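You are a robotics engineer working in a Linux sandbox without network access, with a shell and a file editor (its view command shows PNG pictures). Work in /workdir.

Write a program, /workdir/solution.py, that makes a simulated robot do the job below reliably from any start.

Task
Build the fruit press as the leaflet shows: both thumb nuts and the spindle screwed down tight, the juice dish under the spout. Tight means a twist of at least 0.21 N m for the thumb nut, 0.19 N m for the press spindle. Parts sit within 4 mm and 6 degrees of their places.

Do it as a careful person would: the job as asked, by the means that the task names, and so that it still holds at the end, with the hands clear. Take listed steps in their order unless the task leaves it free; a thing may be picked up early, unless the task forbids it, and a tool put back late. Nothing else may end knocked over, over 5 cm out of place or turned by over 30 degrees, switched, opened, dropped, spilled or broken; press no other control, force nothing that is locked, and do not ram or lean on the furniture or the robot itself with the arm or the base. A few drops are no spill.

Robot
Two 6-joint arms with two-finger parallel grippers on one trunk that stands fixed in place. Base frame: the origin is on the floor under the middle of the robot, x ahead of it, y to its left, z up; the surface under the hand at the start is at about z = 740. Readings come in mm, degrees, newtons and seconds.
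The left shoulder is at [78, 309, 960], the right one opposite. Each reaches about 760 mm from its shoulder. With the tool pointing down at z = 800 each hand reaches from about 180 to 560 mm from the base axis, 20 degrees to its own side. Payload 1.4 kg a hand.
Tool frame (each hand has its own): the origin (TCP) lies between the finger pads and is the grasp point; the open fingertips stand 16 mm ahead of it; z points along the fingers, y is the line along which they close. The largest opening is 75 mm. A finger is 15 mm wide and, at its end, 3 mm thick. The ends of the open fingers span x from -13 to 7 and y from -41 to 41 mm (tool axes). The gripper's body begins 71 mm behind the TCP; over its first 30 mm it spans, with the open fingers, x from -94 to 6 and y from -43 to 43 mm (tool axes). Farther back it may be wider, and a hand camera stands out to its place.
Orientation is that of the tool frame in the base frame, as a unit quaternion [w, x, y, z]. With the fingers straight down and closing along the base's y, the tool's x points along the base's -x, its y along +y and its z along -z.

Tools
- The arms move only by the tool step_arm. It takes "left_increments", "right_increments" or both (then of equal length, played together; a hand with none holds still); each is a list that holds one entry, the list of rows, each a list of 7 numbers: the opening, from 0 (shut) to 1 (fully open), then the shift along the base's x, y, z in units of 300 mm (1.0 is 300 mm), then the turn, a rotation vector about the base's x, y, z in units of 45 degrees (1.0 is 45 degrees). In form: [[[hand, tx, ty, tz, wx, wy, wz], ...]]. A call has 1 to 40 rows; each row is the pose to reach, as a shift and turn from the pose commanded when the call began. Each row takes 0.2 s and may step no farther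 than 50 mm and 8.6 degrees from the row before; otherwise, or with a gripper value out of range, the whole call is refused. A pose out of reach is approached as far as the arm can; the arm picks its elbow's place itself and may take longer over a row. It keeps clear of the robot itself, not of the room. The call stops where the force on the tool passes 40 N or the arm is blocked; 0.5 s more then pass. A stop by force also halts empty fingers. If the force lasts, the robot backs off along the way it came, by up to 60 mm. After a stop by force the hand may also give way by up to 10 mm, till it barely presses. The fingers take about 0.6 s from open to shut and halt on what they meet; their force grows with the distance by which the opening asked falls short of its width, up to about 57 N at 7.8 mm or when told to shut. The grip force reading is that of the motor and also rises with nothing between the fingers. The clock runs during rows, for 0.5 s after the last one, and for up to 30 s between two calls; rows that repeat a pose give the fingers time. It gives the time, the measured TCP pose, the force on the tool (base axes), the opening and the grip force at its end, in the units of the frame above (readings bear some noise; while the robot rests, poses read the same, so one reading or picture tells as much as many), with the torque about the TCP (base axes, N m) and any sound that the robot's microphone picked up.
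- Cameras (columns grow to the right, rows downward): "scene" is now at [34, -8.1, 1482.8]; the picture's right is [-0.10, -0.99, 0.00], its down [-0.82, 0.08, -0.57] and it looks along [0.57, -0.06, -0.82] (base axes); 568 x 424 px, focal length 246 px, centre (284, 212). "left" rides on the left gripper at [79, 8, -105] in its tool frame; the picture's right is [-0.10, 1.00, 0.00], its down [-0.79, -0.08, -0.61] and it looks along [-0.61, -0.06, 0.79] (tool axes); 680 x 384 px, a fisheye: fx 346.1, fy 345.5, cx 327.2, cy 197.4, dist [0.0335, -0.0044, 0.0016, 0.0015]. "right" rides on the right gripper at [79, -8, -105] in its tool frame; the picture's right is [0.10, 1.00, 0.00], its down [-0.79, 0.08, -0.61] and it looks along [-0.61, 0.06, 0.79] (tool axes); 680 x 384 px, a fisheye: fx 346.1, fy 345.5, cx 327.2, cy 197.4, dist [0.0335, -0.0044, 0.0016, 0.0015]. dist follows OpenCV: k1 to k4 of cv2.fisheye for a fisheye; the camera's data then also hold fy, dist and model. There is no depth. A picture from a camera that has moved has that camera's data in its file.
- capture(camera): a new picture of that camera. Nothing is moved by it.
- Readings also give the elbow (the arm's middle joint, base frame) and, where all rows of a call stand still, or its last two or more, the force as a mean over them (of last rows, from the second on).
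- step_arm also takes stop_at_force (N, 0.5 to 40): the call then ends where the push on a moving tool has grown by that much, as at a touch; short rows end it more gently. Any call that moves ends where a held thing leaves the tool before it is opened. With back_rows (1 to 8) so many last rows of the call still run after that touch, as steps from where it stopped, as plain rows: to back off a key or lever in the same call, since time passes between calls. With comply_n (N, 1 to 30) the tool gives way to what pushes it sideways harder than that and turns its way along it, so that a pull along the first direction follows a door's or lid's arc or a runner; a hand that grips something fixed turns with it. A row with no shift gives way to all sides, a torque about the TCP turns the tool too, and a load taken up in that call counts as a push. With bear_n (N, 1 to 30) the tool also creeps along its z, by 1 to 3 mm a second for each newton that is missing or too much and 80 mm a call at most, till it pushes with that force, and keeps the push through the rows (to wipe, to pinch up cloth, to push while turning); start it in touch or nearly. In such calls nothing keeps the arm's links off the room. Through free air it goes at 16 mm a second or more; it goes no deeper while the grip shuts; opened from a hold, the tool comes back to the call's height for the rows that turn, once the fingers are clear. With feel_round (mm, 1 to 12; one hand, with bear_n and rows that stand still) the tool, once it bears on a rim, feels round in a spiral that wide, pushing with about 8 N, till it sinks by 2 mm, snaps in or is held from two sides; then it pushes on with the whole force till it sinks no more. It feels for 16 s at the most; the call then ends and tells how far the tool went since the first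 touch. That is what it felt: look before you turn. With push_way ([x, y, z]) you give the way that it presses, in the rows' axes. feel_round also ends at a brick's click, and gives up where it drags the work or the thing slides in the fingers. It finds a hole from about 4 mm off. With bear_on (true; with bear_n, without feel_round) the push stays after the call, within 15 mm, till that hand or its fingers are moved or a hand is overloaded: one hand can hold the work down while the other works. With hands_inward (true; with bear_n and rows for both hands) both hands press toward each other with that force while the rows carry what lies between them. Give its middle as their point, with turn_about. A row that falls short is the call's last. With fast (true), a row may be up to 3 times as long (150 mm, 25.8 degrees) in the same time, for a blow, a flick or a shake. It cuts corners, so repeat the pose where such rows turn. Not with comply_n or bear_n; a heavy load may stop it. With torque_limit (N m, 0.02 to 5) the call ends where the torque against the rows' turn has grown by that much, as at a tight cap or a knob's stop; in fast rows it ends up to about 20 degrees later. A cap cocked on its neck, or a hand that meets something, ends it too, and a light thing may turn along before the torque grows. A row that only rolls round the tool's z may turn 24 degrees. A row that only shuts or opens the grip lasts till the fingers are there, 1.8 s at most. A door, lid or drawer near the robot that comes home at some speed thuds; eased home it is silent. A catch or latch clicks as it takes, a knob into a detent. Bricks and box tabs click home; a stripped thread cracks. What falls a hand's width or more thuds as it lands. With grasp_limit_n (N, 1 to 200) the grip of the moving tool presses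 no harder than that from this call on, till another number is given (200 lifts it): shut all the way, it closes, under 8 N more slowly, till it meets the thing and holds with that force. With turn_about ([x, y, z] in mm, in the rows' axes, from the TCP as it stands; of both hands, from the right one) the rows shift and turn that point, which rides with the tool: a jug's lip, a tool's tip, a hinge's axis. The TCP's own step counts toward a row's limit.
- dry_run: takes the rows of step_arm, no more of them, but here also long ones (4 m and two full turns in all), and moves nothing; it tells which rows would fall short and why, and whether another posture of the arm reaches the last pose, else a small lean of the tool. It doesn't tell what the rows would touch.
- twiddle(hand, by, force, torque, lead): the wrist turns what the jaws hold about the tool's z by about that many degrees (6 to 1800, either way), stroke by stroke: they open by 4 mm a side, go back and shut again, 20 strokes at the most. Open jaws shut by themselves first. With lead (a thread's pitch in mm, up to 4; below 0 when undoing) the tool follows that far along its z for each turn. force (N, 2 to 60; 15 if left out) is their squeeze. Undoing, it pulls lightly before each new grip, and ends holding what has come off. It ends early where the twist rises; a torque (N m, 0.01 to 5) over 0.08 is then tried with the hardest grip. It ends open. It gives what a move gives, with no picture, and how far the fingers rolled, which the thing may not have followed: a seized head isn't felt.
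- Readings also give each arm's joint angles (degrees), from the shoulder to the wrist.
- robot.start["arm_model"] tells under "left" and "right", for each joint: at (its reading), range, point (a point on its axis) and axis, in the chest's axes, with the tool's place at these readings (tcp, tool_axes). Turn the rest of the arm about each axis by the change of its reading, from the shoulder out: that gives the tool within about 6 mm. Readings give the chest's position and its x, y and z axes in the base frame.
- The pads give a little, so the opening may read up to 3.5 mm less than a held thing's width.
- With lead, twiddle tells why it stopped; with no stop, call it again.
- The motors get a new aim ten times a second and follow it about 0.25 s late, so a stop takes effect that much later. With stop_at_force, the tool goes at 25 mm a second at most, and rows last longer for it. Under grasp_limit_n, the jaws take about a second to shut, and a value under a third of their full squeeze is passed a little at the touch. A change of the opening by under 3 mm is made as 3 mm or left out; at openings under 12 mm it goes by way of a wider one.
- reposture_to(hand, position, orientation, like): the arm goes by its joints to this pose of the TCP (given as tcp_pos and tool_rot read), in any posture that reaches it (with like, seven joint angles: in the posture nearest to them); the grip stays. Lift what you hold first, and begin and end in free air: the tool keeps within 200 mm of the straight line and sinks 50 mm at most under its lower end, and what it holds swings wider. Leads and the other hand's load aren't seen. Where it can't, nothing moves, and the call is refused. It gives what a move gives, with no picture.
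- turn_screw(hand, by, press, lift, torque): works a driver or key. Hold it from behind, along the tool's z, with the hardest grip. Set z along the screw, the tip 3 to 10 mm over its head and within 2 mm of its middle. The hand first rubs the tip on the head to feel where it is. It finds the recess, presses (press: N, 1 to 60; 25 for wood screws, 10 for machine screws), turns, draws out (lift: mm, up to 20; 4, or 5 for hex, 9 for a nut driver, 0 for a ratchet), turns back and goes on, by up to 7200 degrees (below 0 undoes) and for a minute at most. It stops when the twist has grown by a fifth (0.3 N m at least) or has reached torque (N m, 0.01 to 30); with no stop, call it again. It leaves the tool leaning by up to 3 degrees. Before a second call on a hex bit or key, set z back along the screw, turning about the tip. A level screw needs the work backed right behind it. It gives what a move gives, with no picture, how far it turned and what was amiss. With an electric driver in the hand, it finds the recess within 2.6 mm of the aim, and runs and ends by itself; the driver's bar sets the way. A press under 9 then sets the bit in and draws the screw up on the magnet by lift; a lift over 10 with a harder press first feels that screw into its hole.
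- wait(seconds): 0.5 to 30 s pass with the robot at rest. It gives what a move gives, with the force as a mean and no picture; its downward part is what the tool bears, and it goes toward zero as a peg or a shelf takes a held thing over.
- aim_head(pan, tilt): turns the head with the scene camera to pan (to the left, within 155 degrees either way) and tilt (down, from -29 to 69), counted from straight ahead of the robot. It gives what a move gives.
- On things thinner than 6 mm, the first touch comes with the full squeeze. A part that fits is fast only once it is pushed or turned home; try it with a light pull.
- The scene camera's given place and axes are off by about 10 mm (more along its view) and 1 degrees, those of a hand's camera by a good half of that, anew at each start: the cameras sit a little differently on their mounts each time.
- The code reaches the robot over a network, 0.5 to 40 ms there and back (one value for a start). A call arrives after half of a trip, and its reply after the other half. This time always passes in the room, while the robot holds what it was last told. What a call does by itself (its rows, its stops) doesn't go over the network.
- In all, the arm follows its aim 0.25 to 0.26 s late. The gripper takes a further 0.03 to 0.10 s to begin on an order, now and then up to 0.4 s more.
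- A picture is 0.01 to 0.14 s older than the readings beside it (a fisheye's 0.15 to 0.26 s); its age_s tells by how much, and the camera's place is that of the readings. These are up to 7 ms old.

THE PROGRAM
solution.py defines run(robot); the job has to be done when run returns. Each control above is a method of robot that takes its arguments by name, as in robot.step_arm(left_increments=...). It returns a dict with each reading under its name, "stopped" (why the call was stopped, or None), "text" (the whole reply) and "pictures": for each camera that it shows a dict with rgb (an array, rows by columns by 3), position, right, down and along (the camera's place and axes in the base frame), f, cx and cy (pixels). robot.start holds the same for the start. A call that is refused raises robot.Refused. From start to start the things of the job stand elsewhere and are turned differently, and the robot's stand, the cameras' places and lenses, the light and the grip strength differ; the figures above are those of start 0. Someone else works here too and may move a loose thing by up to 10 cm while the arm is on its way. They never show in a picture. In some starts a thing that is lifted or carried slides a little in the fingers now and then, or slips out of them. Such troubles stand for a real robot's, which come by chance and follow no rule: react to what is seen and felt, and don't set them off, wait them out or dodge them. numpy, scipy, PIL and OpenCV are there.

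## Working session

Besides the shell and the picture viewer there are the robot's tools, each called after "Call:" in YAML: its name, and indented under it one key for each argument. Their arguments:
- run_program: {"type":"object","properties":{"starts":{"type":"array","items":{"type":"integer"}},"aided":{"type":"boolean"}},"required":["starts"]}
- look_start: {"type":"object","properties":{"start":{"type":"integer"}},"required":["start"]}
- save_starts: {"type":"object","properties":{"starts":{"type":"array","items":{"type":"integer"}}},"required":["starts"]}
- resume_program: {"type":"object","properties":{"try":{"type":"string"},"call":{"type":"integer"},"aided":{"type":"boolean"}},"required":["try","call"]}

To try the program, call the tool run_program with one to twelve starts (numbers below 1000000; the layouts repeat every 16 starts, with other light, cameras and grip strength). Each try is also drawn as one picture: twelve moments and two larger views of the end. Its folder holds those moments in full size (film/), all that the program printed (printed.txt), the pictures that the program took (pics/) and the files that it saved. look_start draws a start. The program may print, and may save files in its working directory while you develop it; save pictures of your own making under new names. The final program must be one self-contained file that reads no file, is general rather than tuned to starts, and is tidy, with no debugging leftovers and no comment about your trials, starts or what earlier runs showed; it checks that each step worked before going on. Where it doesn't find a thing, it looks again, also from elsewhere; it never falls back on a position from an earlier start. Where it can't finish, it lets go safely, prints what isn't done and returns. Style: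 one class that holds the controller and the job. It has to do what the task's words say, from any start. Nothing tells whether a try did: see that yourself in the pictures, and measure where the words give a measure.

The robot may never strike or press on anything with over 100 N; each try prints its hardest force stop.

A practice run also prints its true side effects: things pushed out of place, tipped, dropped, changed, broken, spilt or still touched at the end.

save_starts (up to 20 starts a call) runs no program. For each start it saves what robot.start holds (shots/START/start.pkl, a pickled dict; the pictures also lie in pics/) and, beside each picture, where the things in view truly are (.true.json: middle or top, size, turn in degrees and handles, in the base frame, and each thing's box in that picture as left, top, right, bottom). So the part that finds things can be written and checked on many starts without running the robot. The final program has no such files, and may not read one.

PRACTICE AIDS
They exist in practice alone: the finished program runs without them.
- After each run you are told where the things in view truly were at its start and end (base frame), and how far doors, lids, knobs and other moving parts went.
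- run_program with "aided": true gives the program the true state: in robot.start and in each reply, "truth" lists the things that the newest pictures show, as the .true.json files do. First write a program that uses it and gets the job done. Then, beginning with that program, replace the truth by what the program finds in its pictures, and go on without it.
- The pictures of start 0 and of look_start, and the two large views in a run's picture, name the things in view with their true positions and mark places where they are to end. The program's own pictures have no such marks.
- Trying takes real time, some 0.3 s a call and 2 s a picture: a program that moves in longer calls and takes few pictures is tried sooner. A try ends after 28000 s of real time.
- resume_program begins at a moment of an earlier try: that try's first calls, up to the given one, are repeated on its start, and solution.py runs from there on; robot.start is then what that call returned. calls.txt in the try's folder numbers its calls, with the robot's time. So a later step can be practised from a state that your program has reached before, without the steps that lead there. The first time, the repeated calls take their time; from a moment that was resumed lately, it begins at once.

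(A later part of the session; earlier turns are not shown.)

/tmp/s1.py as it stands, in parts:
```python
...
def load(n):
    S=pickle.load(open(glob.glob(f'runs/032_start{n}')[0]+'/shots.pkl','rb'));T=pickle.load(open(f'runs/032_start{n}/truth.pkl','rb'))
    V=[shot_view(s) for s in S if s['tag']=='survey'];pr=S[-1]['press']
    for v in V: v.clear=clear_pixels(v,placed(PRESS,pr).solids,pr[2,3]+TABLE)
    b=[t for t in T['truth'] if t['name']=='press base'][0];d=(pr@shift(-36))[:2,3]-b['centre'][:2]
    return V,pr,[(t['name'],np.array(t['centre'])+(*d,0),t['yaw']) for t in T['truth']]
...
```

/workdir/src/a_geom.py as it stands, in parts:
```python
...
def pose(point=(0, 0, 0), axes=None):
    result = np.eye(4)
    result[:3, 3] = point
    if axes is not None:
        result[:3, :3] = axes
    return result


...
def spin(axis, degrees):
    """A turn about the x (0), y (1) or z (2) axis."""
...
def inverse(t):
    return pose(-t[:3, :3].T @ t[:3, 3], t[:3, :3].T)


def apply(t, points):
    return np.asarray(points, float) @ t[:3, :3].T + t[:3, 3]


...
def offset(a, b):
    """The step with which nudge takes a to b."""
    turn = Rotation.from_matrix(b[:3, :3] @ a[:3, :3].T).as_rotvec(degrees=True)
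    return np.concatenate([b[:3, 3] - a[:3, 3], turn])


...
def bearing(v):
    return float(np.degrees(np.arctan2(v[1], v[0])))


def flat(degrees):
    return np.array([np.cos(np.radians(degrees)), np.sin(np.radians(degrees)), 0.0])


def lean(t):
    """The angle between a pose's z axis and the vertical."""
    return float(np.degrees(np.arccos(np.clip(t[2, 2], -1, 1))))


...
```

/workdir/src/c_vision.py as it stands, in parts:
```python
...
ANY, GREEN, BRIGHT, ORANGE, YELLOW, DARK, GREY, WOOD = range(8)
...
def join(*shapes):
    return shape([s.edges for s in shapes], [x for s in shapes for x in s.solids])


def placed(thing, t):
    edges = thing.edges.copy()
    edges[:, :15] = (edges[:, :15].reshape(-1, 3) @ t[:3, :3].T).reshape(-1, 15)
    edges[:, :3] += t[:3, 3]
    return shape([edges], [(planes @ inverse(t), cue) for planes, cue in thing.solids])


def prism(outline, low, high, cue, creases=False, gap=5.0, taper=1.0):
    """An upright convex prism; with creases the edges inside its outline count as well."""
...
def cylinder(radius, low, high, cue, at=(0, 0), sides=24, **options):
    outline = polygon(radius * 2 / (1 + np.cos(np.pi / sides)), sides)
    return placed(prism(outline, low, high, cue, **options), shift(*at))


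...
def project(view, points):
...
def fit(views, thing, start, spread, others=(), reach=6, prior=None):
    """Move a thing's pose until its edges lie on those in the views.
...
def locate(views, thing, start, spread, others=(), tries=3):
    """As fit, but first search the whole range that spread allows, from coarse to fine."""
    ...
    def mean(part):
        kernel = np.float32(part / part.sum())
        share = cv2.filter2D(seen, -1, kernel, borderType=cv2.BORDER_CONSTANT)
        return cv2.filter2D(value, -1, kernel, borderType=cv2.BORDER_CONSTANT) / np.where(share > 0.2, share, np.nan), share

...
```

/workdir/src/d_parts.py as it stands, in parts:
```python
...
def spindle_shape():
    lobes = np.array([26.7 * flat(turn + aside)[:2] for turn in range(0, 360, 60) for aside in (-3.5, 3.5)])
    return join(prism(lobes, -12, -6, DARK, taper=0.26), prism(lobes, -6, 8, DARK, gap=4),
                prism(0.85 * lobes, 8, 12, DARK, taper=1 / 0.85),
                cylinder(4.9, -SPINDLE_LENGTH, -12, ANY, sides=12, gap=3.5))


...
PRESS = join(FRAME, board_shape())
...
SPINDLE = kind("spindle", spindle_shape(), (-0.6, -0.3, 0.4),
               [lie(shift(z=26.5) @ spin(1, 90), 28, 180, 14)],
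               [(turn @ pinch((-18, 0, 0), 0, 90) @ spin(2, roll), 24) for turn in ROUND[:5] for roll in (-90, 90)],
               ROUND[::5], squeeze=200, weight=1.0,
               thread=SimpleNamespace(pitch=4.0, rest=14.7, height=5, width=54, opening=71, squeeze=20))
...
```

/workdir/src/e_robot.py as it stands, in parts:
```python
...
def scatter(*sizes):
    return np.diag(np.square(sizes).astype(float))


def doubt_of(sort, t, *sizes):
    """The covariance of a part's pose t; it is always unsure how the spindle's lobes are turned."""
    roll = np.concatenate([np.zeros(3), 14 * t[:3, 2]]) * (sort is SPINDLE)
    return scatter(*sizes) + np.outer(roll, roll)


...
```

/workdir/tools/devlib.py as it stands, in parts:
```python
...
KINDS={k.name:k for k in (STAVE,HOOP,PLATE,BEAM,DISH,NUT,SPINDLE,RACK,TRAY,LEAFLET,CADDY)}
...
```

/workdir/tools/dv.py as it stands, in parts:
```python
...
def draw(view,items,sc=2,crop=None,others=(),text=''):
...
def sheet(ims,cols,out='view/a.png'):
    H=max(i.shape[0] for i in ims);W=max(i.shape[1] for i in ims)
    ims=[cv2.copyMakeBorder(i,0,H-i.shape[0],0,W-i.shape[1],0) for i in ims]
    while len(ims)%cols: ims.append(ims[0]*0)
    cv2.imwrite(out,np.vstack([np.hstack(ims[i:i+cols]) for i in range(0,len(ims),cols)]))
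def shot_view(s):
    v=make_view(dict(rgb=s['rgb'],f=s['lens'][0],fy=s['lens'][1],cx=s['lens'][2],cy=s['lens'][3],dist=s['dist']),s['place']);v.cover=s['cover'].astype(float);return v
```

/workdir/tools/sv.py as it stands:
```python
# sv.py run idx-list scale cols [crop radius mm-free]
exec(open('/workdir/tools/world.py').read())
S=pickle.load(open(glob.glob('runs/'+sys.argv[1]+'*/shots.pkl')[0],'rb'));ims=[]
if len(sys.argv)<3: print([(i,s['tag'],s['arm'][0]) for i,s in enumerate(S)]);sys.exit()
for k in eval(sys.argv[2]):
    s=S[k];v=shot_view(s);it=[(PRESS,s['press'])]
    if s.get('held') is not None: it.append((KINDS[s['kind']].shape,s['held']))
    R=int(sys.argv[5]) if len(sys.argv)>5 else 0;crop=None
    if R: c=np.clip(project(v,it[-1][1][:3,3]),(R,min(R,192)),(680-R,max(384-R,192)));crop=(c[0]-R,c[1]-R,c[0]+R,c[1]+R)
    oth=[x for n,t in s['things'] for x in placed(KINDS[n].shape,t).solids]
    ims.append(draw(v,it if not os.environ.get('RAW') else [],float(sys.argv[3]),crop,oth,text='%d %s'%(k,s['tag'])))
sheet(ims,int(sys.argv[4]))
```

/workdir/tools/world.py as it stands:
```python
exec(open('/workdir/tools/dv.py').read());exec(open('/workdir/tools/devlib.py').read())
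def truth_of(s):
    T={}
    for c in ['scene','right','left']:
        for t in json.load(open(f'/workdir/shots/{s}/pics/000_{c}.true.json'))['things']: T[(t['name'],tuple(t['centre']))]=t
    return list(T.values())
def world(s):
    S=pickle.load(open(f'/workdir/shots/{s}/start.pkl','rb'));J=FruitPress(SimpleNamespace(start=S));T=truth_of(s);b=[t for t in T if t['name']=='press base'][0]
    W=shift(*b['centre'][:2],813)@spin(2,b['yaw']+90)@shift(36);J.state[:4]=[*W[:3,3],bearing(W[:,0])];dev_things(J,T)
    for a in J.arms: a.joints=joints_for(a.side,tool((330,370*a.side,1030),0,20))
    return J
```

```bash
cd /workdir && sed -n '/CHECK s12/,$p' runs/039_start46/out.txt | cut -c1-150 | head -64; grep -A30 "^leaflet" runs/039_start46/out.txt | grep -A1 "hunt thumb\|hunt tray"; grep -A1 "hunt spindle" runs/039_start35/out.txt | head -2
```

```text
CHECK s12 call 368 t 682.20
== cross beam right w 36 tilt 50.00 merits 3.22 6.89 at [0. 0.] t 682.20
sight cross beam 0.79 54 [-1.92 -3.97 -1.22 -0.24  0.05 -0.24] #108
grasp at [-0.45 -1.39 -0.21] shut [ 0.13 -1.28 -0.03] w 35.00
 see r False 0.45 18 True 0.65 57 grip [-0.1 -0.4  2.2  1.3 -0.3  0.3] sd [0.8 0.7 0.7] #109
 see l True 0.75 90 True 0.85 91 grip [ 0.1 -0.2  2.8  1.3 -0.3  0.3] sd [0.6 0.4 0.5] #110
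 see l False 0.79 19 True 0.73 57 grip [ 0.1 -0.3  2.9  1.3 -0.2  0.3] sd [0.4 0.4 0.4] #111
 see r False 0.63 19 True 0.60 52 grip [ 0.  -0.4  2.8  1.4 -0.3  0.2] sd [0.4 0.4 0.4] #112
lined up [ 0.3  2.7 38.7  0.4 -0.5  0.2]
settled False [ 0.6  1.9 27.   0.4 -0.7  0.2] F [1.2, 0.8, -3.8]
 see r False 0.81 21 True 0.64 58 grip [-0.2 -0.5  2.6  1.7  0.   0.4] sd [0.5 0.6 0.6] #113
entered [ 0.5  2.3 27.8  0.2 -0.5  0.1] rim 28
 see l True 0.73 86 True 0.87 93 grip [ 0.8 -0.5  3.5  1.5  0.1  0.6] sd [0.6 0.4 0.6] #114
 see l False 0.86 19 True 0.67 54 grip [ 0.8 -0.4  3.4  1.4  0.2  0.7] sd [0.4 0.4 0.5] #115
 see r True 0.71 22 True 0.64 58 grip [ 0.2 -0.7  3.   1.6  0.2  0.6] sd [0.4 0.4 0.4] #116
lined up [ 0.4  1.8 38.8  0.3 -0.   0.1]
settled False [ 1.3  1.2 25.7  0.4 -0.7  0.1] F [-5.1, -2.4, -6.3]
 see r False 0.68 17 True 0.64 58 grip [-0.2 -0.6  2.4  1.8  0.5  0.8] sd [0.5 0.6 0.5] #117
entered [ 0.7  1.2 27.1  0.2 -0.5 -0. ] rim 28
 see l True 0.75 93 True 0.84 90 grip [ 0.6 -0.7  3.   1.7  0.7  0.9] sd [0.6 0.4 0.6] #118
 see l False 0.76 13 True 0.62 45 grip [ 0.6 -0.7  3.   1.7  0.8  1. ] sd [0.4 0.4 0.5] #119
 see r False 0.61 20 True 0.64 59 grip [ 0.1 -0.7  2.6  1.8  0.7  1. ] sd [0.4 0.4 0.4] #120
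lined up [ 1.2  1.4 42.3  0.2 -0.2 -0.1]
settled False [ 1.4  1.9 27.1  0.6 -0.9  0.2] F [1.1, -0.1, -5.2]
 see r False 0.73 19 True 0.59 57 grip [ 0.3 -0.7  2.2  1.9  1.4  1.2] sd [0.5 0.9 0.6] #121
entered [ 1.1  1.8 27.9  0.  -0.6  0. ] rim 28
 see l True 0.71 81 True 0.88 91 grip [ 0.9 -0.6  3.3  1.9  1.5  1.4] sd [0.5 0.4 0.6] #122
 see l False 0.86 19 True 0.67 54 grip [ 0.7 -0.4  3.2  1.7  1.5  1.4] sd [0.4 0.4 0.5] #123
 see r False 0.66 19 True 0.60 58 grip [ 0.3 -0.4  2.8  1.9  1.5  1.3] sd [0.4 0.4 0.4] #124
lined up [ 0.2  2.2 38.   0.2  0.   0.1]
settled False [ 3.3  2.1 27.5  0.7 -0.7 -0.1] F [-0.5, 0.6, -4.4]
 see r False 0.63 17 True 0.70 68 grip [ 0.2 -0.4  2.3  2.   2.1  1.5] sd [0.6 0.9 0.6] #125
entered [ 2.8  1.9 28.1  0.2 -0.4 -0.3] rim 28
TROUBLE the cross beam does not go in t 779.80
 see r False 0.57 21 True 0.55 53 grip [-0.4 -0.6  3.   2.4  2.   1.7] sd [0.8 0.9 0.7] #126 #127 #128 #129
hunt cross beam 0.71/218
   at [ 335.82 -309.31  744.02] lean 0.53
== cross beam right w 36 tilt 50.00 merits 1.07 6.31 at [0. 0.] t 815.50
sight cross beam 0.78 52 [-2.3  -2.26 -0.16  0.23  0.01 -0.18] #130
grasp at [-0.33 -1.88 -1.09] shut [ 0.35 -2.01 -0.9 ] w 35.20
 see r False 0.40 16 True 0.68 61 grip [ 0.8 -1.2  1.1  0.3 -0.1 -0. ] sd [0.7 0.7 0.7] #131
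 see l True 0.75 91 True 0.84 87 grip [ 1.1 -0.9  1.7  0.2 -0.1 -0.2] sd [0.5 0.4 0.5] #132
 see l False 0.83 20 True 0.66 50 grip [ 1.1 -0.8  1.7  0.  -0.1 -0.3] sd [0.4 0.4 0.4] #133
 see r False 0.59 19 True 0.68 63 grip [ 1.  -0.9  1.6  0.1 -0.1 -0.3] sd [0.4 0.4 0.4] #134
lined up [ 0.4  2.4 38.7  0.5 -0.7  0.5]
settled False [ 1.5  1.  25.9  0.4 -0.5  0.2] F [-3.8, -1.2, -6.0]
 see r False 0.65 17 True 0.66 62 grip [ 1.  -1.1  1.7  0.4  0.2 -0.1] sd [0.5 0.5 0.6] #135
entered [ 1.5  1.1 26.7  0.2 -0.3 -0.1] rim 28
 see l True 0.79 88 True 0.86 90 grip [ 1.9 -1.1  1.8  0.3  0.2  0.1] sd [0.5 0.4 0.6] #136
 see l False 0.89 16 True 0.64 49 grip [ 2.  -1.2  2.   0.2  0.3  0.2] sd [0.4 0.4 0.5] #137
 see r True 0.69 22 True 0.69 64 grip [ 1.3 -1.3  1.7  0.4  0.2  0.1] sd [0.4 0.4 0.4] #138
lined up [ 1.2  0.5 37.6  0.2 -0.  -0.2]
settled False [ 1.2  0.4 24.4  0.4 -0.6 -0.1] F [0.4, 0.2, -5.6]
 see r False 0.64 16 True 0.69 62 grip [ 0.9 -1.3  1.3  0.6  0.6  0.3] sd [0.5 0.5 0.5] #139
entered [ 0.8  0.4 25.4  0.1 -0.3 -0.3] rim 28
down False [ 1.1  0.2  2.9  0.2 -0.6  0. ]
inspect cross beam 0.76 133 [-0.  -0.4 -0.1  0.1 -0.4  0. ] #140 #141
CHECK s13 call 482 t 884.40
== thumb nut right w 30 tilt 25.00 merits 4.77 6.44 at [   0. -105.] t 884.40
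sight thumb nut 0.79 33 [-3.11  0.35 -1.79  0.09  0.09 -0.14] #142
grasp at [0.64 0.59 1.12] shut [0.92 0.26 0.3 ] w 28.60
 see r True 0.79 183 True 0.94 31 grip [-0.3  0.2  1.8  0.1 -0.1 -0. ] sd [1.  0.6 0.7] #143
 see l True 0.83 150 False 0.54 13 grip [-0.3  0.2  1.8  0.1 -0.1 -0. ] sd [1.  0.7 0.8] #144
 see l True 0.86 154 False 0.58 14 grip [-0.3  0.2  1.8  0.1 -0.1 -0. ] sd [1.  0.7 0.8] #145
hunt tray 0.78/203
   at [ 446.56 -312.03  740.51] lean 0.14
hunt tray 0.68/181
   at [458.02 303.88 740.51] lean 0.20
--
hunt thumb nut 0.93/117
   at [ 482.43 -387.64  745.51] lean 1.72
hunt thumb nut 0.80/92
   at [ 279.21 -223.39  740.51] lean 0.71
hunt spindle 0.56/160 0.50/194 0.50/134 0.48/187
   at [ 503.18 -492.38  767.9 ] lean 89.39
```

```bash
cd /workdir && python tools/sv.py 039_start35 "[140,141,142,145]" 1 2 && cp view/a.png view/b.png && python tools/sv.py 039_start32 "[48,49,52,53]" 1 2
```

```text
(no output)
```

View /workdir/view/b.png

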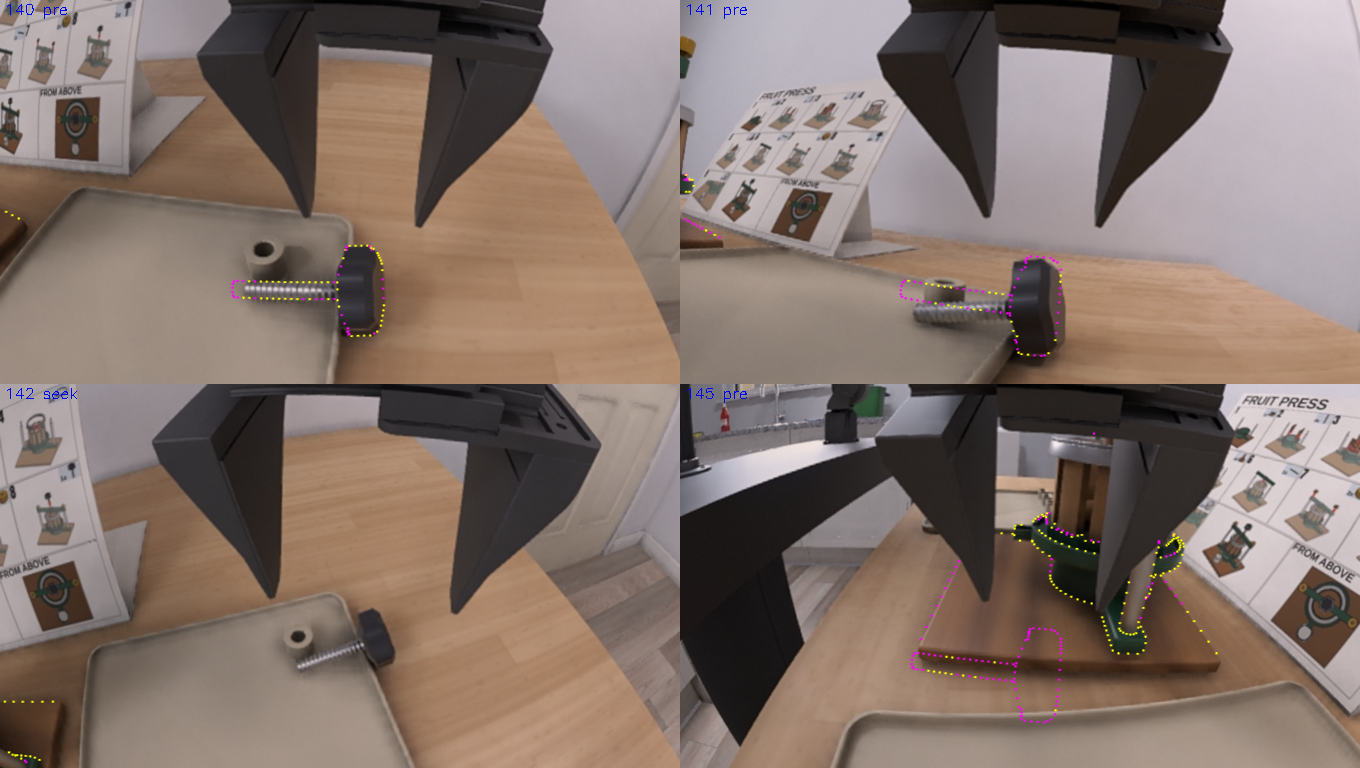

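View /workdir/view/a.png

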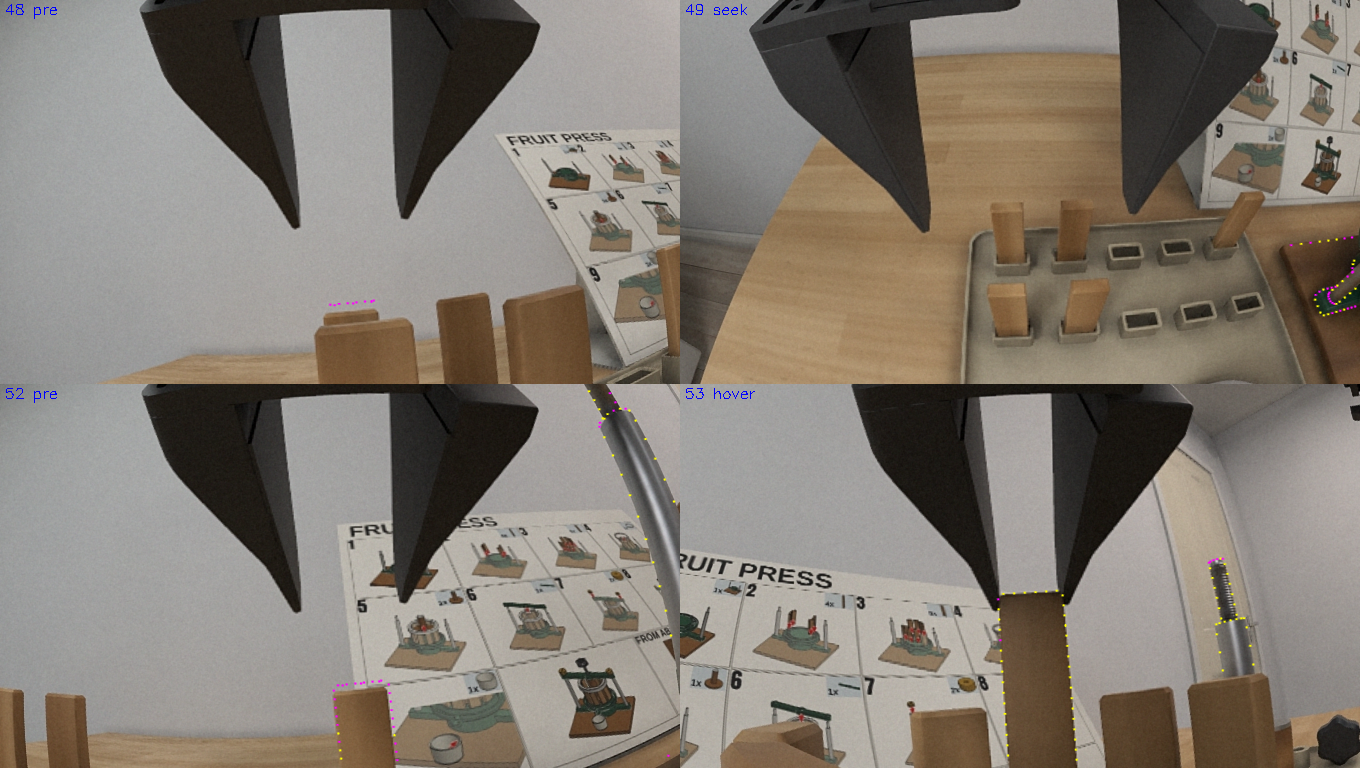

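```bash
cd /workdir && sed -n '182,187p' runs/039_start37/out.txt | cut -c1-260; sed -n '336,343p' runs/039_start37/calls.txt | cut -c1-200; ls runs/039_start37/film | head -20; echo; grep -n -m1 -A27 "#32$" runs/039_start38/out.txt | cut -c1-140; python tools/sv.py 039_start37 "[98,99,100,101]" 1 2; cp view/a.png view/b.png;  python tools/sv.py 039_start38 "[34,35,37,38,39,41]" 3 3 75
```

```text
== stave left w 23 tilt 40.00 merits 7 2.75 at [-40.45 -29.39] t 655.20
sight stave 0.79 38 [-0.88  2.02 -0.26  0.02 -0.05 -0.01] #98
grasp at [ 1.44 -0.44  3.56] shut [ 0.88 -0.27  2.36] w 22.00
   [341 step_arm stopped=stopped in row 12 (left hand): the held thing left the tool; the commanded pose is now the measured one] stopped in row 12 (left hand): the held thing left the tool; the commanded pose is now the measured one
TROUBLE the left arm was stopped on its way t 678.40 #99 #100 #101
hunt stave 0.62/126 0.38/25 0.35/27 0.03/2
336 667.1 s capture
337 667.4 s capture
338 671.4 s step_arm
339 672.9 s step_arm
340 675.0 s step_arm
341 678.4 s step_arm
342 679.5 s step_arm
343 682.6 s step_arm
00_0s.png
01_21s.png
02_54s.png
03_110s.png
04_142s.png
05_181s.png
06_241s.png
07_304s.png
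08_378s.png
09_479s.png
10_631s.png
11_751s.png

80:sight stave 0.88 52 [-0.15 -0.35  0.01  0.02  0.15  0.33] #32
81-grasp at [ 1.43 -0.76  2.73] shut [ 0.1  -0.62  0.77] w 7.80
82- see l True 0.80 191 True 0.96 49 grip [-4.  -1.9  2.7  1.4 -2.6  2. ] sd [2.8 0.7 1.2] #33
83- see r True 0.82 236 True 0.74 53 grip [ 1.  -1.4  1.   1.2  0.5  2.6] sd [0.5 0.4 0.5] #34
84- see r True 0.83 351 False 0.43 30 grip [ 1.  -1.3  1.   1.2  0.5  2.6] sd [0.5 0.4 0.5] #35
85- see l True 0.78 208 True 0.97 39 grip [ 1.1 -1.3  1.   1.2  0.6  3. ] sd [0.4 0.3 0.4] #36
86-lined up [ 5.4  0.4 20.9  0.3 -3.1 -1. ]
87-settled False [ 0.4  1.  12.8 -0.2  0.2 -0.2] F [-1.7, -0.3, 0.4]
88- see l True 0.77 193 True 0.95 35 grip [ 0.4 -1.2  1.4  1.3  0.2  3.3] sd [0.8 0.4 1. ] #37
89-entered [-0.7  0.5 12.  -0.5  0.5 -0.4] rim 13.50
90- see r True 0.83 240 True 0.81 58 grip [ 1.2 -1.1  1.   1.2  0.7  3.2] sd [0.6 0.8 0.7] #38
91- see r True 0.84 360 True 0.75 53 grip [1.7 0.9 1.7 0.3 0.9 3.3] sd [0.5 0.4 0.6] #39
92- see l True 0.75 189 True 0.90 37 grip [ 1.3 -0.3  1.3  0.7  0.8  2.9] sd [0.5 0.3 0.5] #40
93-lined up [ 1.8 -1.8 23.4 -0.6 -0.6  0.5]
94-settled False [ 0.   0.6 11.9 -0.4  0.2 -0.1] F [-2.5, 1.7, 0.9]
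95- see l True 0.78 196 True 0.92 35 grip [ 2.2 -0.9  1.4  1.   1.5  3.1] sd [1.  0.4 0.9] #41
96-entered [ 0.9  0.9 11.5 -0.  -0.4 -0.3] rim 13.50
97- see r True 0.81 242 True 0.79 57 grip [ 1.2 -0.7  1.7  0.9  1.   3.1] sd [0.6 0.8 0.6] #42
98- see r True 0.83 350 True 0.83 59 grip [1.5 0.5 2.1 0.5 1.1 3.6] sd [0.5 0.4 0.5] #43
99- see l True 0.81 194 True 0.93 38 grip [ 1.3 -0.3  1.8  0.7  1.   3.2] sd [0.4 0.3 0.5] #44
100-lined up [ 0.3 -0.5 21.4 -0.2  0.2  0.1]
101-settled False [ 0.6 -0.1 11.6 -0.4  0.3  0.1] F [-2.0, 1.5, 2.0]
102- see l True 0.79 194 True 0.97 33 grip [ 3.8 -0.7  1.1  1.   2.7  3.3] sd [2.4 0.7 0.9] #45
103-entered [ 2.8  0.9 11.1  0.2 -1.3 -0.2] rim 13.50
104- see r True 0.83 235 True 0.79 57 grip [ 1.6 -0.5  1.4  0.9  1.   3.2] sd [0.6 0.8 0.6] #46
105- see r True 0.80 289 True 0.81 56 grip [2.1 1.3 2.  0.2 1.2 3.7] sd [0.5 0.3 0.4] #47
106- see l True 0.81 198 True 0.90 37 grip [1.7 0.1 1.7 0.5 1.2 3.3] sd [0.5 0.3 0.4] #48
107-lined up [ 0.1 -0.7 19.6 -0.8  0.8  0.3]
```

View /workdir/view/b.png

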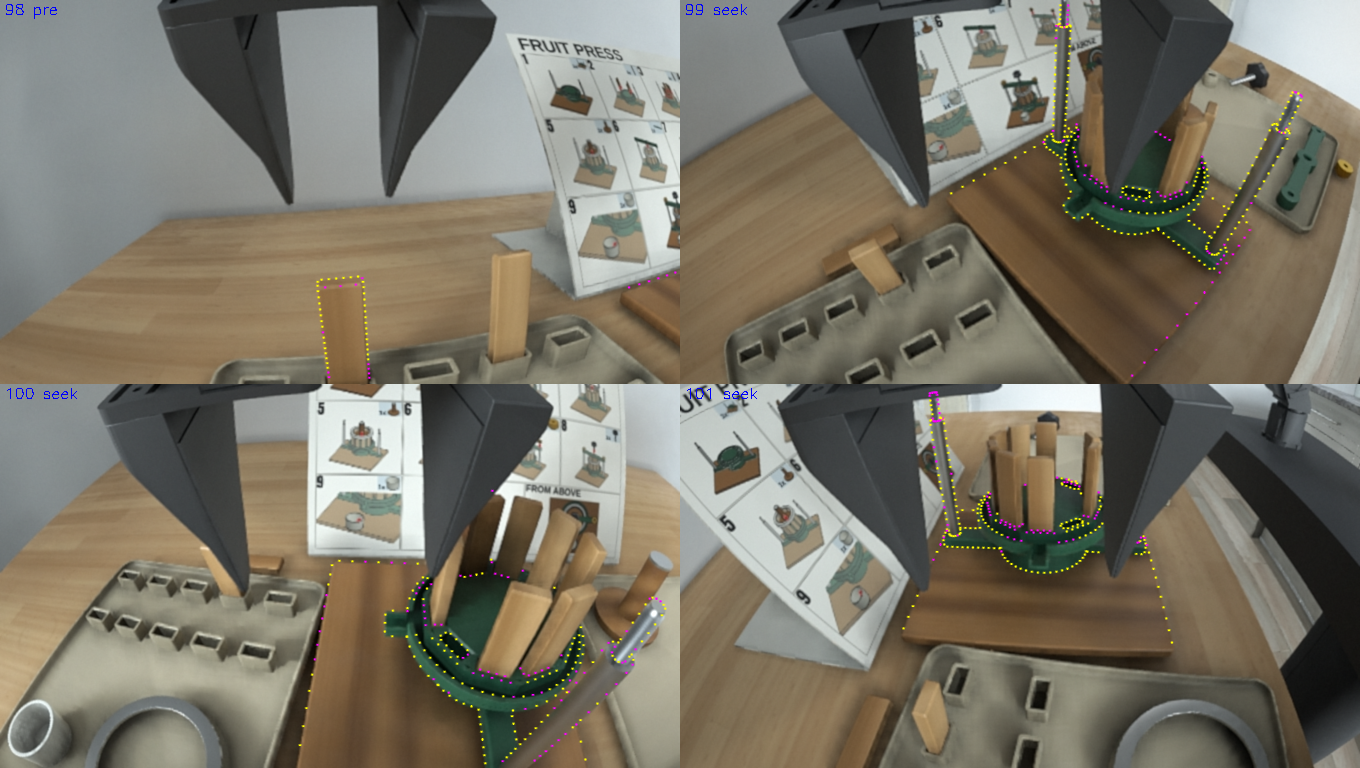

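View /workdir/view/a.png

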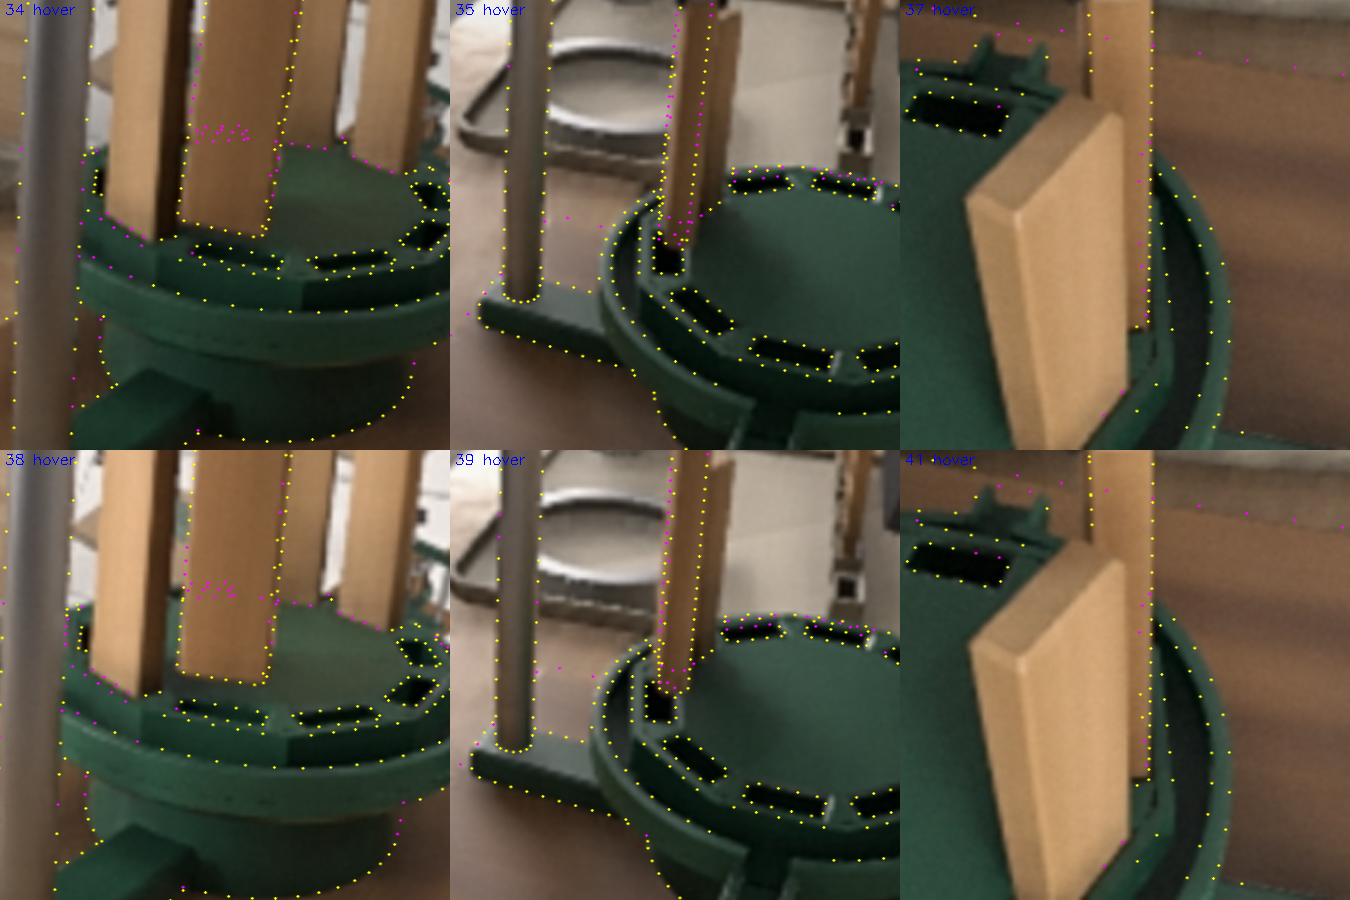

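```bash
cd /workdir && cat > /tmp/g1.py <<'EOF'
exec(open('/workdir/tools/world.py').read())
for run in (32,35,37,38,46):
    S=pickle.load(open(f'runs/039_start{run}/shots.pkl','rb'));out={}
    for i,s in enumerate(S):
        if s['tag']=='hover' and s['kind']=='stave' and S[i-1]['tag']=='hover' and S[i-1]['arm']!=s['arm'] and np.linalg.norm(s['hand'][:3,3]-s['held'][:3,3])<110 and S[i-3]['tag']=='hover' and S[i-4]['tag']=='pre':
            g=inverse(s['hand'])@s['held'];k=0 if abs(g[1,0])>.7 else 1;n=g[:3,k]*np.sign(g[1,k]);p=apply(inverse(g),(0,0,8))
            top=apply(g,(0,0,82));foot=g[:3,3]
            out.setdefault(s['arm'][0]+('9' if k==0 else '23'),[]).append([top[1],foot[1],np.degrees(n[0]),np.degrees(n[2]),p[1-k],p[2]])
    for k,v in out.items(): v=np.array(v);print(run,k,len(v),'mean',v.mean(0).round(1),'sd',v.std(0).round(1),'maxz',v[:,5].max().round(1))
    del S
EOF
python /tmp/g1.py
```

```text
32 l23 4 mean [ 0.2  1.2 -0.8 -0.1 -3.3 87.5] sd [0.1 0.8 0.5 0.2 2.  1.1] maxz 89.4
32 l9 5 mean [ 0.2  0.1  0.4 -0.2 -0.2 83.7] sd [0.2 0.1 0.3 0.2 1.  1.4] maxz 85.5
35 l9 7 mean [-0.1 -0.1 -0.2  0.2 -0.6 83.8] sd [0.1 0.3 0.5 0.4 0.6 1.1] maxz 86.0
35 l23 3 mean [ 0.1  0.3 -0.1 -0.1  0.2 83.9] sd [0.  0.7 0.4 0.3 2.  2.1] maxz 86.3
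37 l9 5 mean [ 0.1 -0.  -0.   0.1  0.8 84.1] sd [0.2 0.2 0.4 0.2 1.  1.2] maxz 86.0
37 r9 3 mean [-0.2 -0.8  0.4  0.1  0.4 82.5] sd [0.1 0.6 1.1 0.5 0.5 2.7] maxz 85.9
37 l23 1 mean [ 0.3  0.5  0.4 -0.3  4.4 86. ] sd [0. 0. 0. 0. 0. 0.] maxz 86.0
38 l23 4 mean [-0.  -0.7 -0.2  0.7 -1.  86.3] sd [0.3 0.7 0.8 0.1 2.8 1.5] maxz 88.4
38 l9 6 mean [-0.5 -0.4 -1.2  0.4 -0.7 84.8] sd [0.6 0.6 1.7 0.9 0.8 1.3] maxz 86.3
46 l23 5 mean [ 0.1  0.3 -0.1 -0.1 -3.3 85.6] sd [0.3 0.5 0.4 0.3 1.6 1.6] maxz 87.5
46 l9 5 mean [-0.1 -0.1 -0.3  0.2 -0.2 83.3] sd [0.3 0.6 0.2 0.4 1.2 2.3] maxz 86.0
```

```bash
cd /workdir && sed -n '20,40p' tools/dv.py; cat > /tmp/sp1.py <<'EOF'
exec(open('/workdir/tools/world.py').read())
S=pickle.load(open('runs/039_start35/shots.pkl','rb'))
sub={k:S[k] for k in (0,1,2,3,140,141,142,143,144,146,147,148,149)};pickle.dump(sub,open('/tmp/sp35.pkl','wb'))
V=[shot_view(S[k]) for k in (140,141,142,143,144)]
t=S[140]['held'];best=None
for roll in range(0,60,10):
    f=locate(V[:2],SPINDLE.shape,t@spin(2,roll),scatter(3,3,3,5,5,5))
    print(roll,f.share,f.count,f.pose[:3,3],lean(f.pose),bearing(f.pose[:,2]))
    if best is None or f.share>best.share: best=f
ims=[]
for v in V:
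    f=fit([v],SPINDLE.shape,best.pose,scatter(1.5,1.5,1.5,.5,.5,.5));print(f.share,f.count,offset(best.pose,f.pose))
    c=project(v,apply(f.pose,(0,0,-25)));R=90 if len(ims)<2 else 45
    ims.append(draw(v,[(SPINDLE.shape,f.pose)],225/R,(c[0]-R,c[1]-R*.8,c[0]+R,c[1]+R*.8)))
sheet(ims,3)
EOF
python /tmp/sp1.py
```

```text
    return im
def sheet(ims,cols,out='view/a.png'):
    H=max(i.shape[0] for i in ims);W=max(i.shape[1] for i in ims)
    ims=[cv2.copyMakeBorder(i,0,H-i.shape[0],0,W-i.shape[1],0) for i in ims]
    while len(ims)%cols: ims.append(ims[0]*0)
    cv2.imwrite(out,np.vstack([np.hstack(ims[i:i+cols]) for i in range(0,len(ims),cols)]))
def shot_view(s):
    v=make_view(dict(rgb=s['rgb'],f=s['lens'][0],fy=s['lens'][1],cx=s['lens'][2],cy=s['lens'][3],dist=s['dist']),s['place']);v.cover=s['cover'].astype(float);return v
0 0.5089820359281437 85 [ 501.31 -490.89  768.36] 89.61373629182265 -79.83393642553764
10 0.4065934065934066 74 [ 497.29 -489.92  767.91] 94.4614619251344 -77.36918991844135
20 0.4484848484848485 74 [ 500.16 -491.24  768.65] 89.31545766511621 -81.1530119037386
30 0.5601851851851852 121 [ 501.35 -491.78  768.74] 76.38030901286434 -89.98137689325023
40 0.3967391304347826 73 [ 501.45 -488.28  766.51] 80.08627619098283 -80.26784220352438
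50 0.52 117 [ 501.74 -491.63  766.64] 74.29232618106154 -87.53349168418933
0.5607476635514018 60 [ 0.02  0.09 -0.51  0.14 -0.05 -0.24]
0.5675675675675675 63 [ 0.36  0.12  0.16 -0.15  0.09  0.01]
0.5375 43 [ 1.6   0.03  0.11  0.08 -0.15 -0.46]
0.5258620689655172 61 [-0.13  0.79 -0.41  0.16  0.06 -0.03]
0.4838709677419355 60 [-0.12  0.83 -0.58  0.07 -0.08 -0.36]
```

View /workdir/view/a.png

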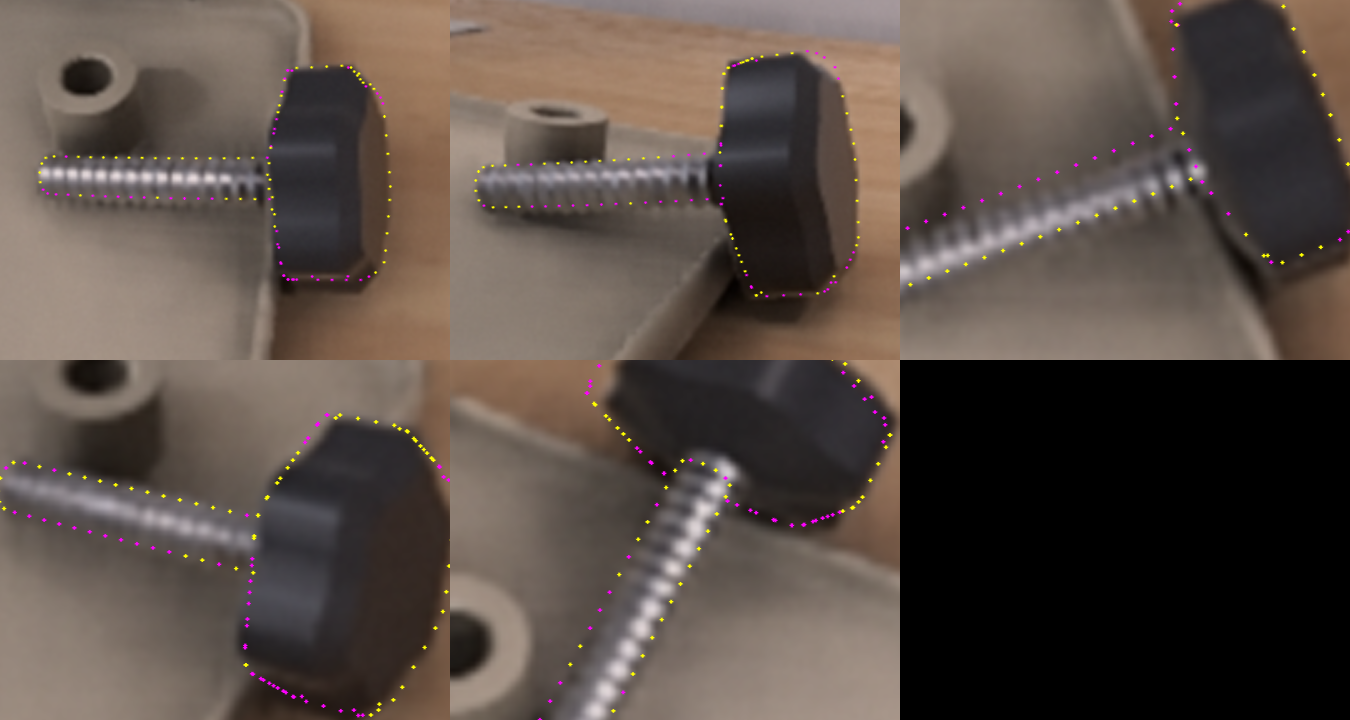

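```bash
cd /workdir && ls runs | grep -E "^03[4-8]"; cat > /tmp/sp2.py <<'EOF'
exec(open('/workdir/tools/world.py').read())
sub=pickle.load(open('/tmp/sp35.pkl','rb'))
V=[shot_view(sub[k]) for k in (140,141,142,143,144)]
t=locate(V[:2],SPINDLE.shape,sub[140]['held']@spin(2,30),scatter(3,3,3,5,5,5)).pose
D=[(v,t,[]) for v in V[:2]+V[3:]]
for r in ('035','037'):
    for d in glob.glob('runs/'+r+'*/shots.pkl'):
        for s in pickle.load(open(d,'rb')):
            if s['kind']=='spindle':
                oth=placed(PRESS,s['press']).solids+[x for n,tt in s['things'] for x in placed(KINDS[n].shape,tt).solids]
                D.append((shot_view(s),s['held'],oth));print(r,s['tag'],end=';')
def model(p):
    R,al,z0,z1,z2,z3,t0,t1,rs=p
    lobes=np.array([R*flat(turn+a)[:2] for turn in range(0,360,60) for a in (-al,al)])
    return join(prism(lobes,z0,z1,DARK,taper=t0),prism(lobes,z1,z2,DARK,gap=4),prism(t1*lobes,z2,z3,DARK,taper=1/t1),cylinder(rs,-73,z0,ANY,sides=12,gap=3.5))
D=D[:22]
p=np.array([26.7,3.5,-12,-6,8,12,.26,.85,4.9]);st=np.array([.5,2,1,1,1,.7,.15,.04,.3])
def ev(p,upd=False):
    m=model(p);o=[]
    for k,(v,t,oth) in enumerate(D):
        f=(locate if upd else fit)([v],m,t,doubt_of(SPINDLE,t,1.5,1.5,1.5,1.5,1.5,1.5),oth,**({} if upd else dict(reach=3)));o.append(f.share)
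        if upd: D[k]=(v,f.pose,oth)
    return np.array(o)
for it in range(3):
    ev(p,True);o=ev(p);b=o.mean();print('\n',p,b,o.round(2),flush=True)
    for i in range(9):
        for sg in (1,-1):
            while True:
                q=p.copy();q[i]+=sg*st[i]
                if q[1]<1 or q[6]>.98 or q[6]<.1: break
                e=ev(q).mean()
                if e>b+.002: p,b=q,e
                else: break
print(p,b,ev(p).round(2))
EOF
python /tmp/sp2.py
```

```text
034_start4
035_start4
036_start4
037_start4
038_start4
035 pre;035 hover;035 hover;035 hover;035 hover;035 hover;035 hover;035 after;035 after;037 pre;037 hover;037 hover;037 hover;037 hover;037 hover;037 after;037 after;037 after;037 after;
 [ 26.7    3.5  -12.    -6.     8.    12.     0.26   0.85   4.9 ] 0.7985510644501516 [0.7  0.79 0.74 0.72 0.77 0.81 0.84 0.88 0.83 0.89 0.82 0.9  0.86 0.89 0.83 0.85 0.87 0.82 0.82 0.93 1.   0.  ]

 [ 26.7    5.5  -12.    -6.     8.    12.     0.26   0.85   4.9 ] 0.8097720217139389 [0.73 0.8  0.75 0.7  0.76 0.83 0.88 0.89 0.86 0.9  0.83 0.91 1.   0.89 0.8  0.84 0.86 0.88 0.8  0.89 1.   0.  ]

 [ 26.7    5.5  -12.    -6.     8.    12.     0.26   0.85   4.9 ] 0.806509201293989 [0.74 0.82 0.78 0.72 0.74 0.83 0.87 0.89 0.86 0.9  0.83 0.89 1.   0.89 0.8  0.82 0.83 0.88 0.8  0.95 0.91 0.  ]
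[ 26.7    5.5  -12.    -6.     8.    12.     0.26   0.85   4.9 ] 0.806509201293989 [0.74 0.82 0.78 0.72 0.74 0.83 0.87 0.89 0.86 0.9  0.83 0.89 1.   0.89 0.8  0.82 0.83 0.88 0.8  0.95 0.91 0.  ]
```

```bash
cd /workdir && sed -i 's/for aside in (-3.5, 3.5)/for aside in (-5.5, 5.5)/' src/d_parts.py && cat /tmp/t1.py; cat tools/s5.py; python - <<'EOF'
import pickle
for run in (32,33,35,37,38,46):
    S=pickle.load(open(f'/workdir/runs/039_start{run}/shots.pkl','rb'))
    sub={i:s for i,s in enumerate(S) if s['tag'] in ('survey','seek','pre')}
    pickle.dump(sub,open(f'/tmp/sub{run}.pkl','wb'));print(run,[i for i,s in sub.items() if s['tag']=='seek'][::3])
EOF
```

```text
exec(open('/workdir/tools/s5.py').read().split("if __name__")[0])
for n in eval(sys.argv[1]):
    t0=time.time();J,V,T=setup(n);LOGF.clear()
    try: J.stock_from(V)
    except Trouble as e: print(e)
    print('--',n,'t %.0f'%(time.time()-t0),'; '.join(l.replace('hunt ','')[:130] for l in LOGF if not l.startswith('   at')))
    print('   err',' '.join('%s:%.0f'%(k[-4:],min([999]+[np.linalg.norm(t.pose[:2,3]-c[:2]) for t in J.things if k.endswith(t.kind.name)])) for k,c,_ in T if k!='press base'))
exec(open('/workdir/tools/world.py').read())
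def setup(n,run='032'):
    S=pickle.load(open(f'runs/{run}_start{n}/shots.pkl','rb'));T=pickle.load(open(f'runs/{run}_start{n}/truth.pkl','rb'));J=world(n%16);J.state=T['state'];pr=J.press();V=[]
    for s in S:
        if s['tag']=='survey': v=shot_view(s);v.place=pr@inverse(s['press'])@v.place;V.append(v)
    b=[t for t in T['truth'] if t['name']=='press base'][0];d=(pr@shift(-36))[:2,3]-b['centre'][:2];J.things=[]
    return J,V,[(t['name'],np.array(t['centre'])+(*d,0),t['yaw']) for t in T['truth']]
if __name__=='__main__':
  for n in eval(sys.argv[1]):
    t0=time.time();J,V,T=setup(n);LOGF.clear()
    try: J.take_stock(V)
    except Trouble as e: print(e)
    print('--',n,'t %.0f'%(time.time()-t0),'staves',' '.join(l.split()[1] for l in LOGF if l.startswith('stave')))
    print('  ','; '.join(' '.join(l.split()[-5:-2]) if l.startswith('hunt') else l.replace('np.float64','')[:70] for l in LOGF if not l.startswith('stave')))
    print('   err',' '.join('%s:%.0f'%(k[-4:],min([999]+[np.linalg.norm(t.pose[:2,3]-c[:2]) for t in J.things if t.pose is not None and k.endswith(t.kind.name)])) for k,c,_ in T if k!='press base'))
    pickle.dump([(t.kind.name,t.pose) for t in J.things],open(f'view/found{n}.pkl','wb'))
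32 [49]
33 [20, 27, 31, 38, 42]
35 [142, 146, 150, 154, 158]
37 [67, 71, 75, 79, 83, 99]
38 [51, 73, 77, 114]
46 [127]
```

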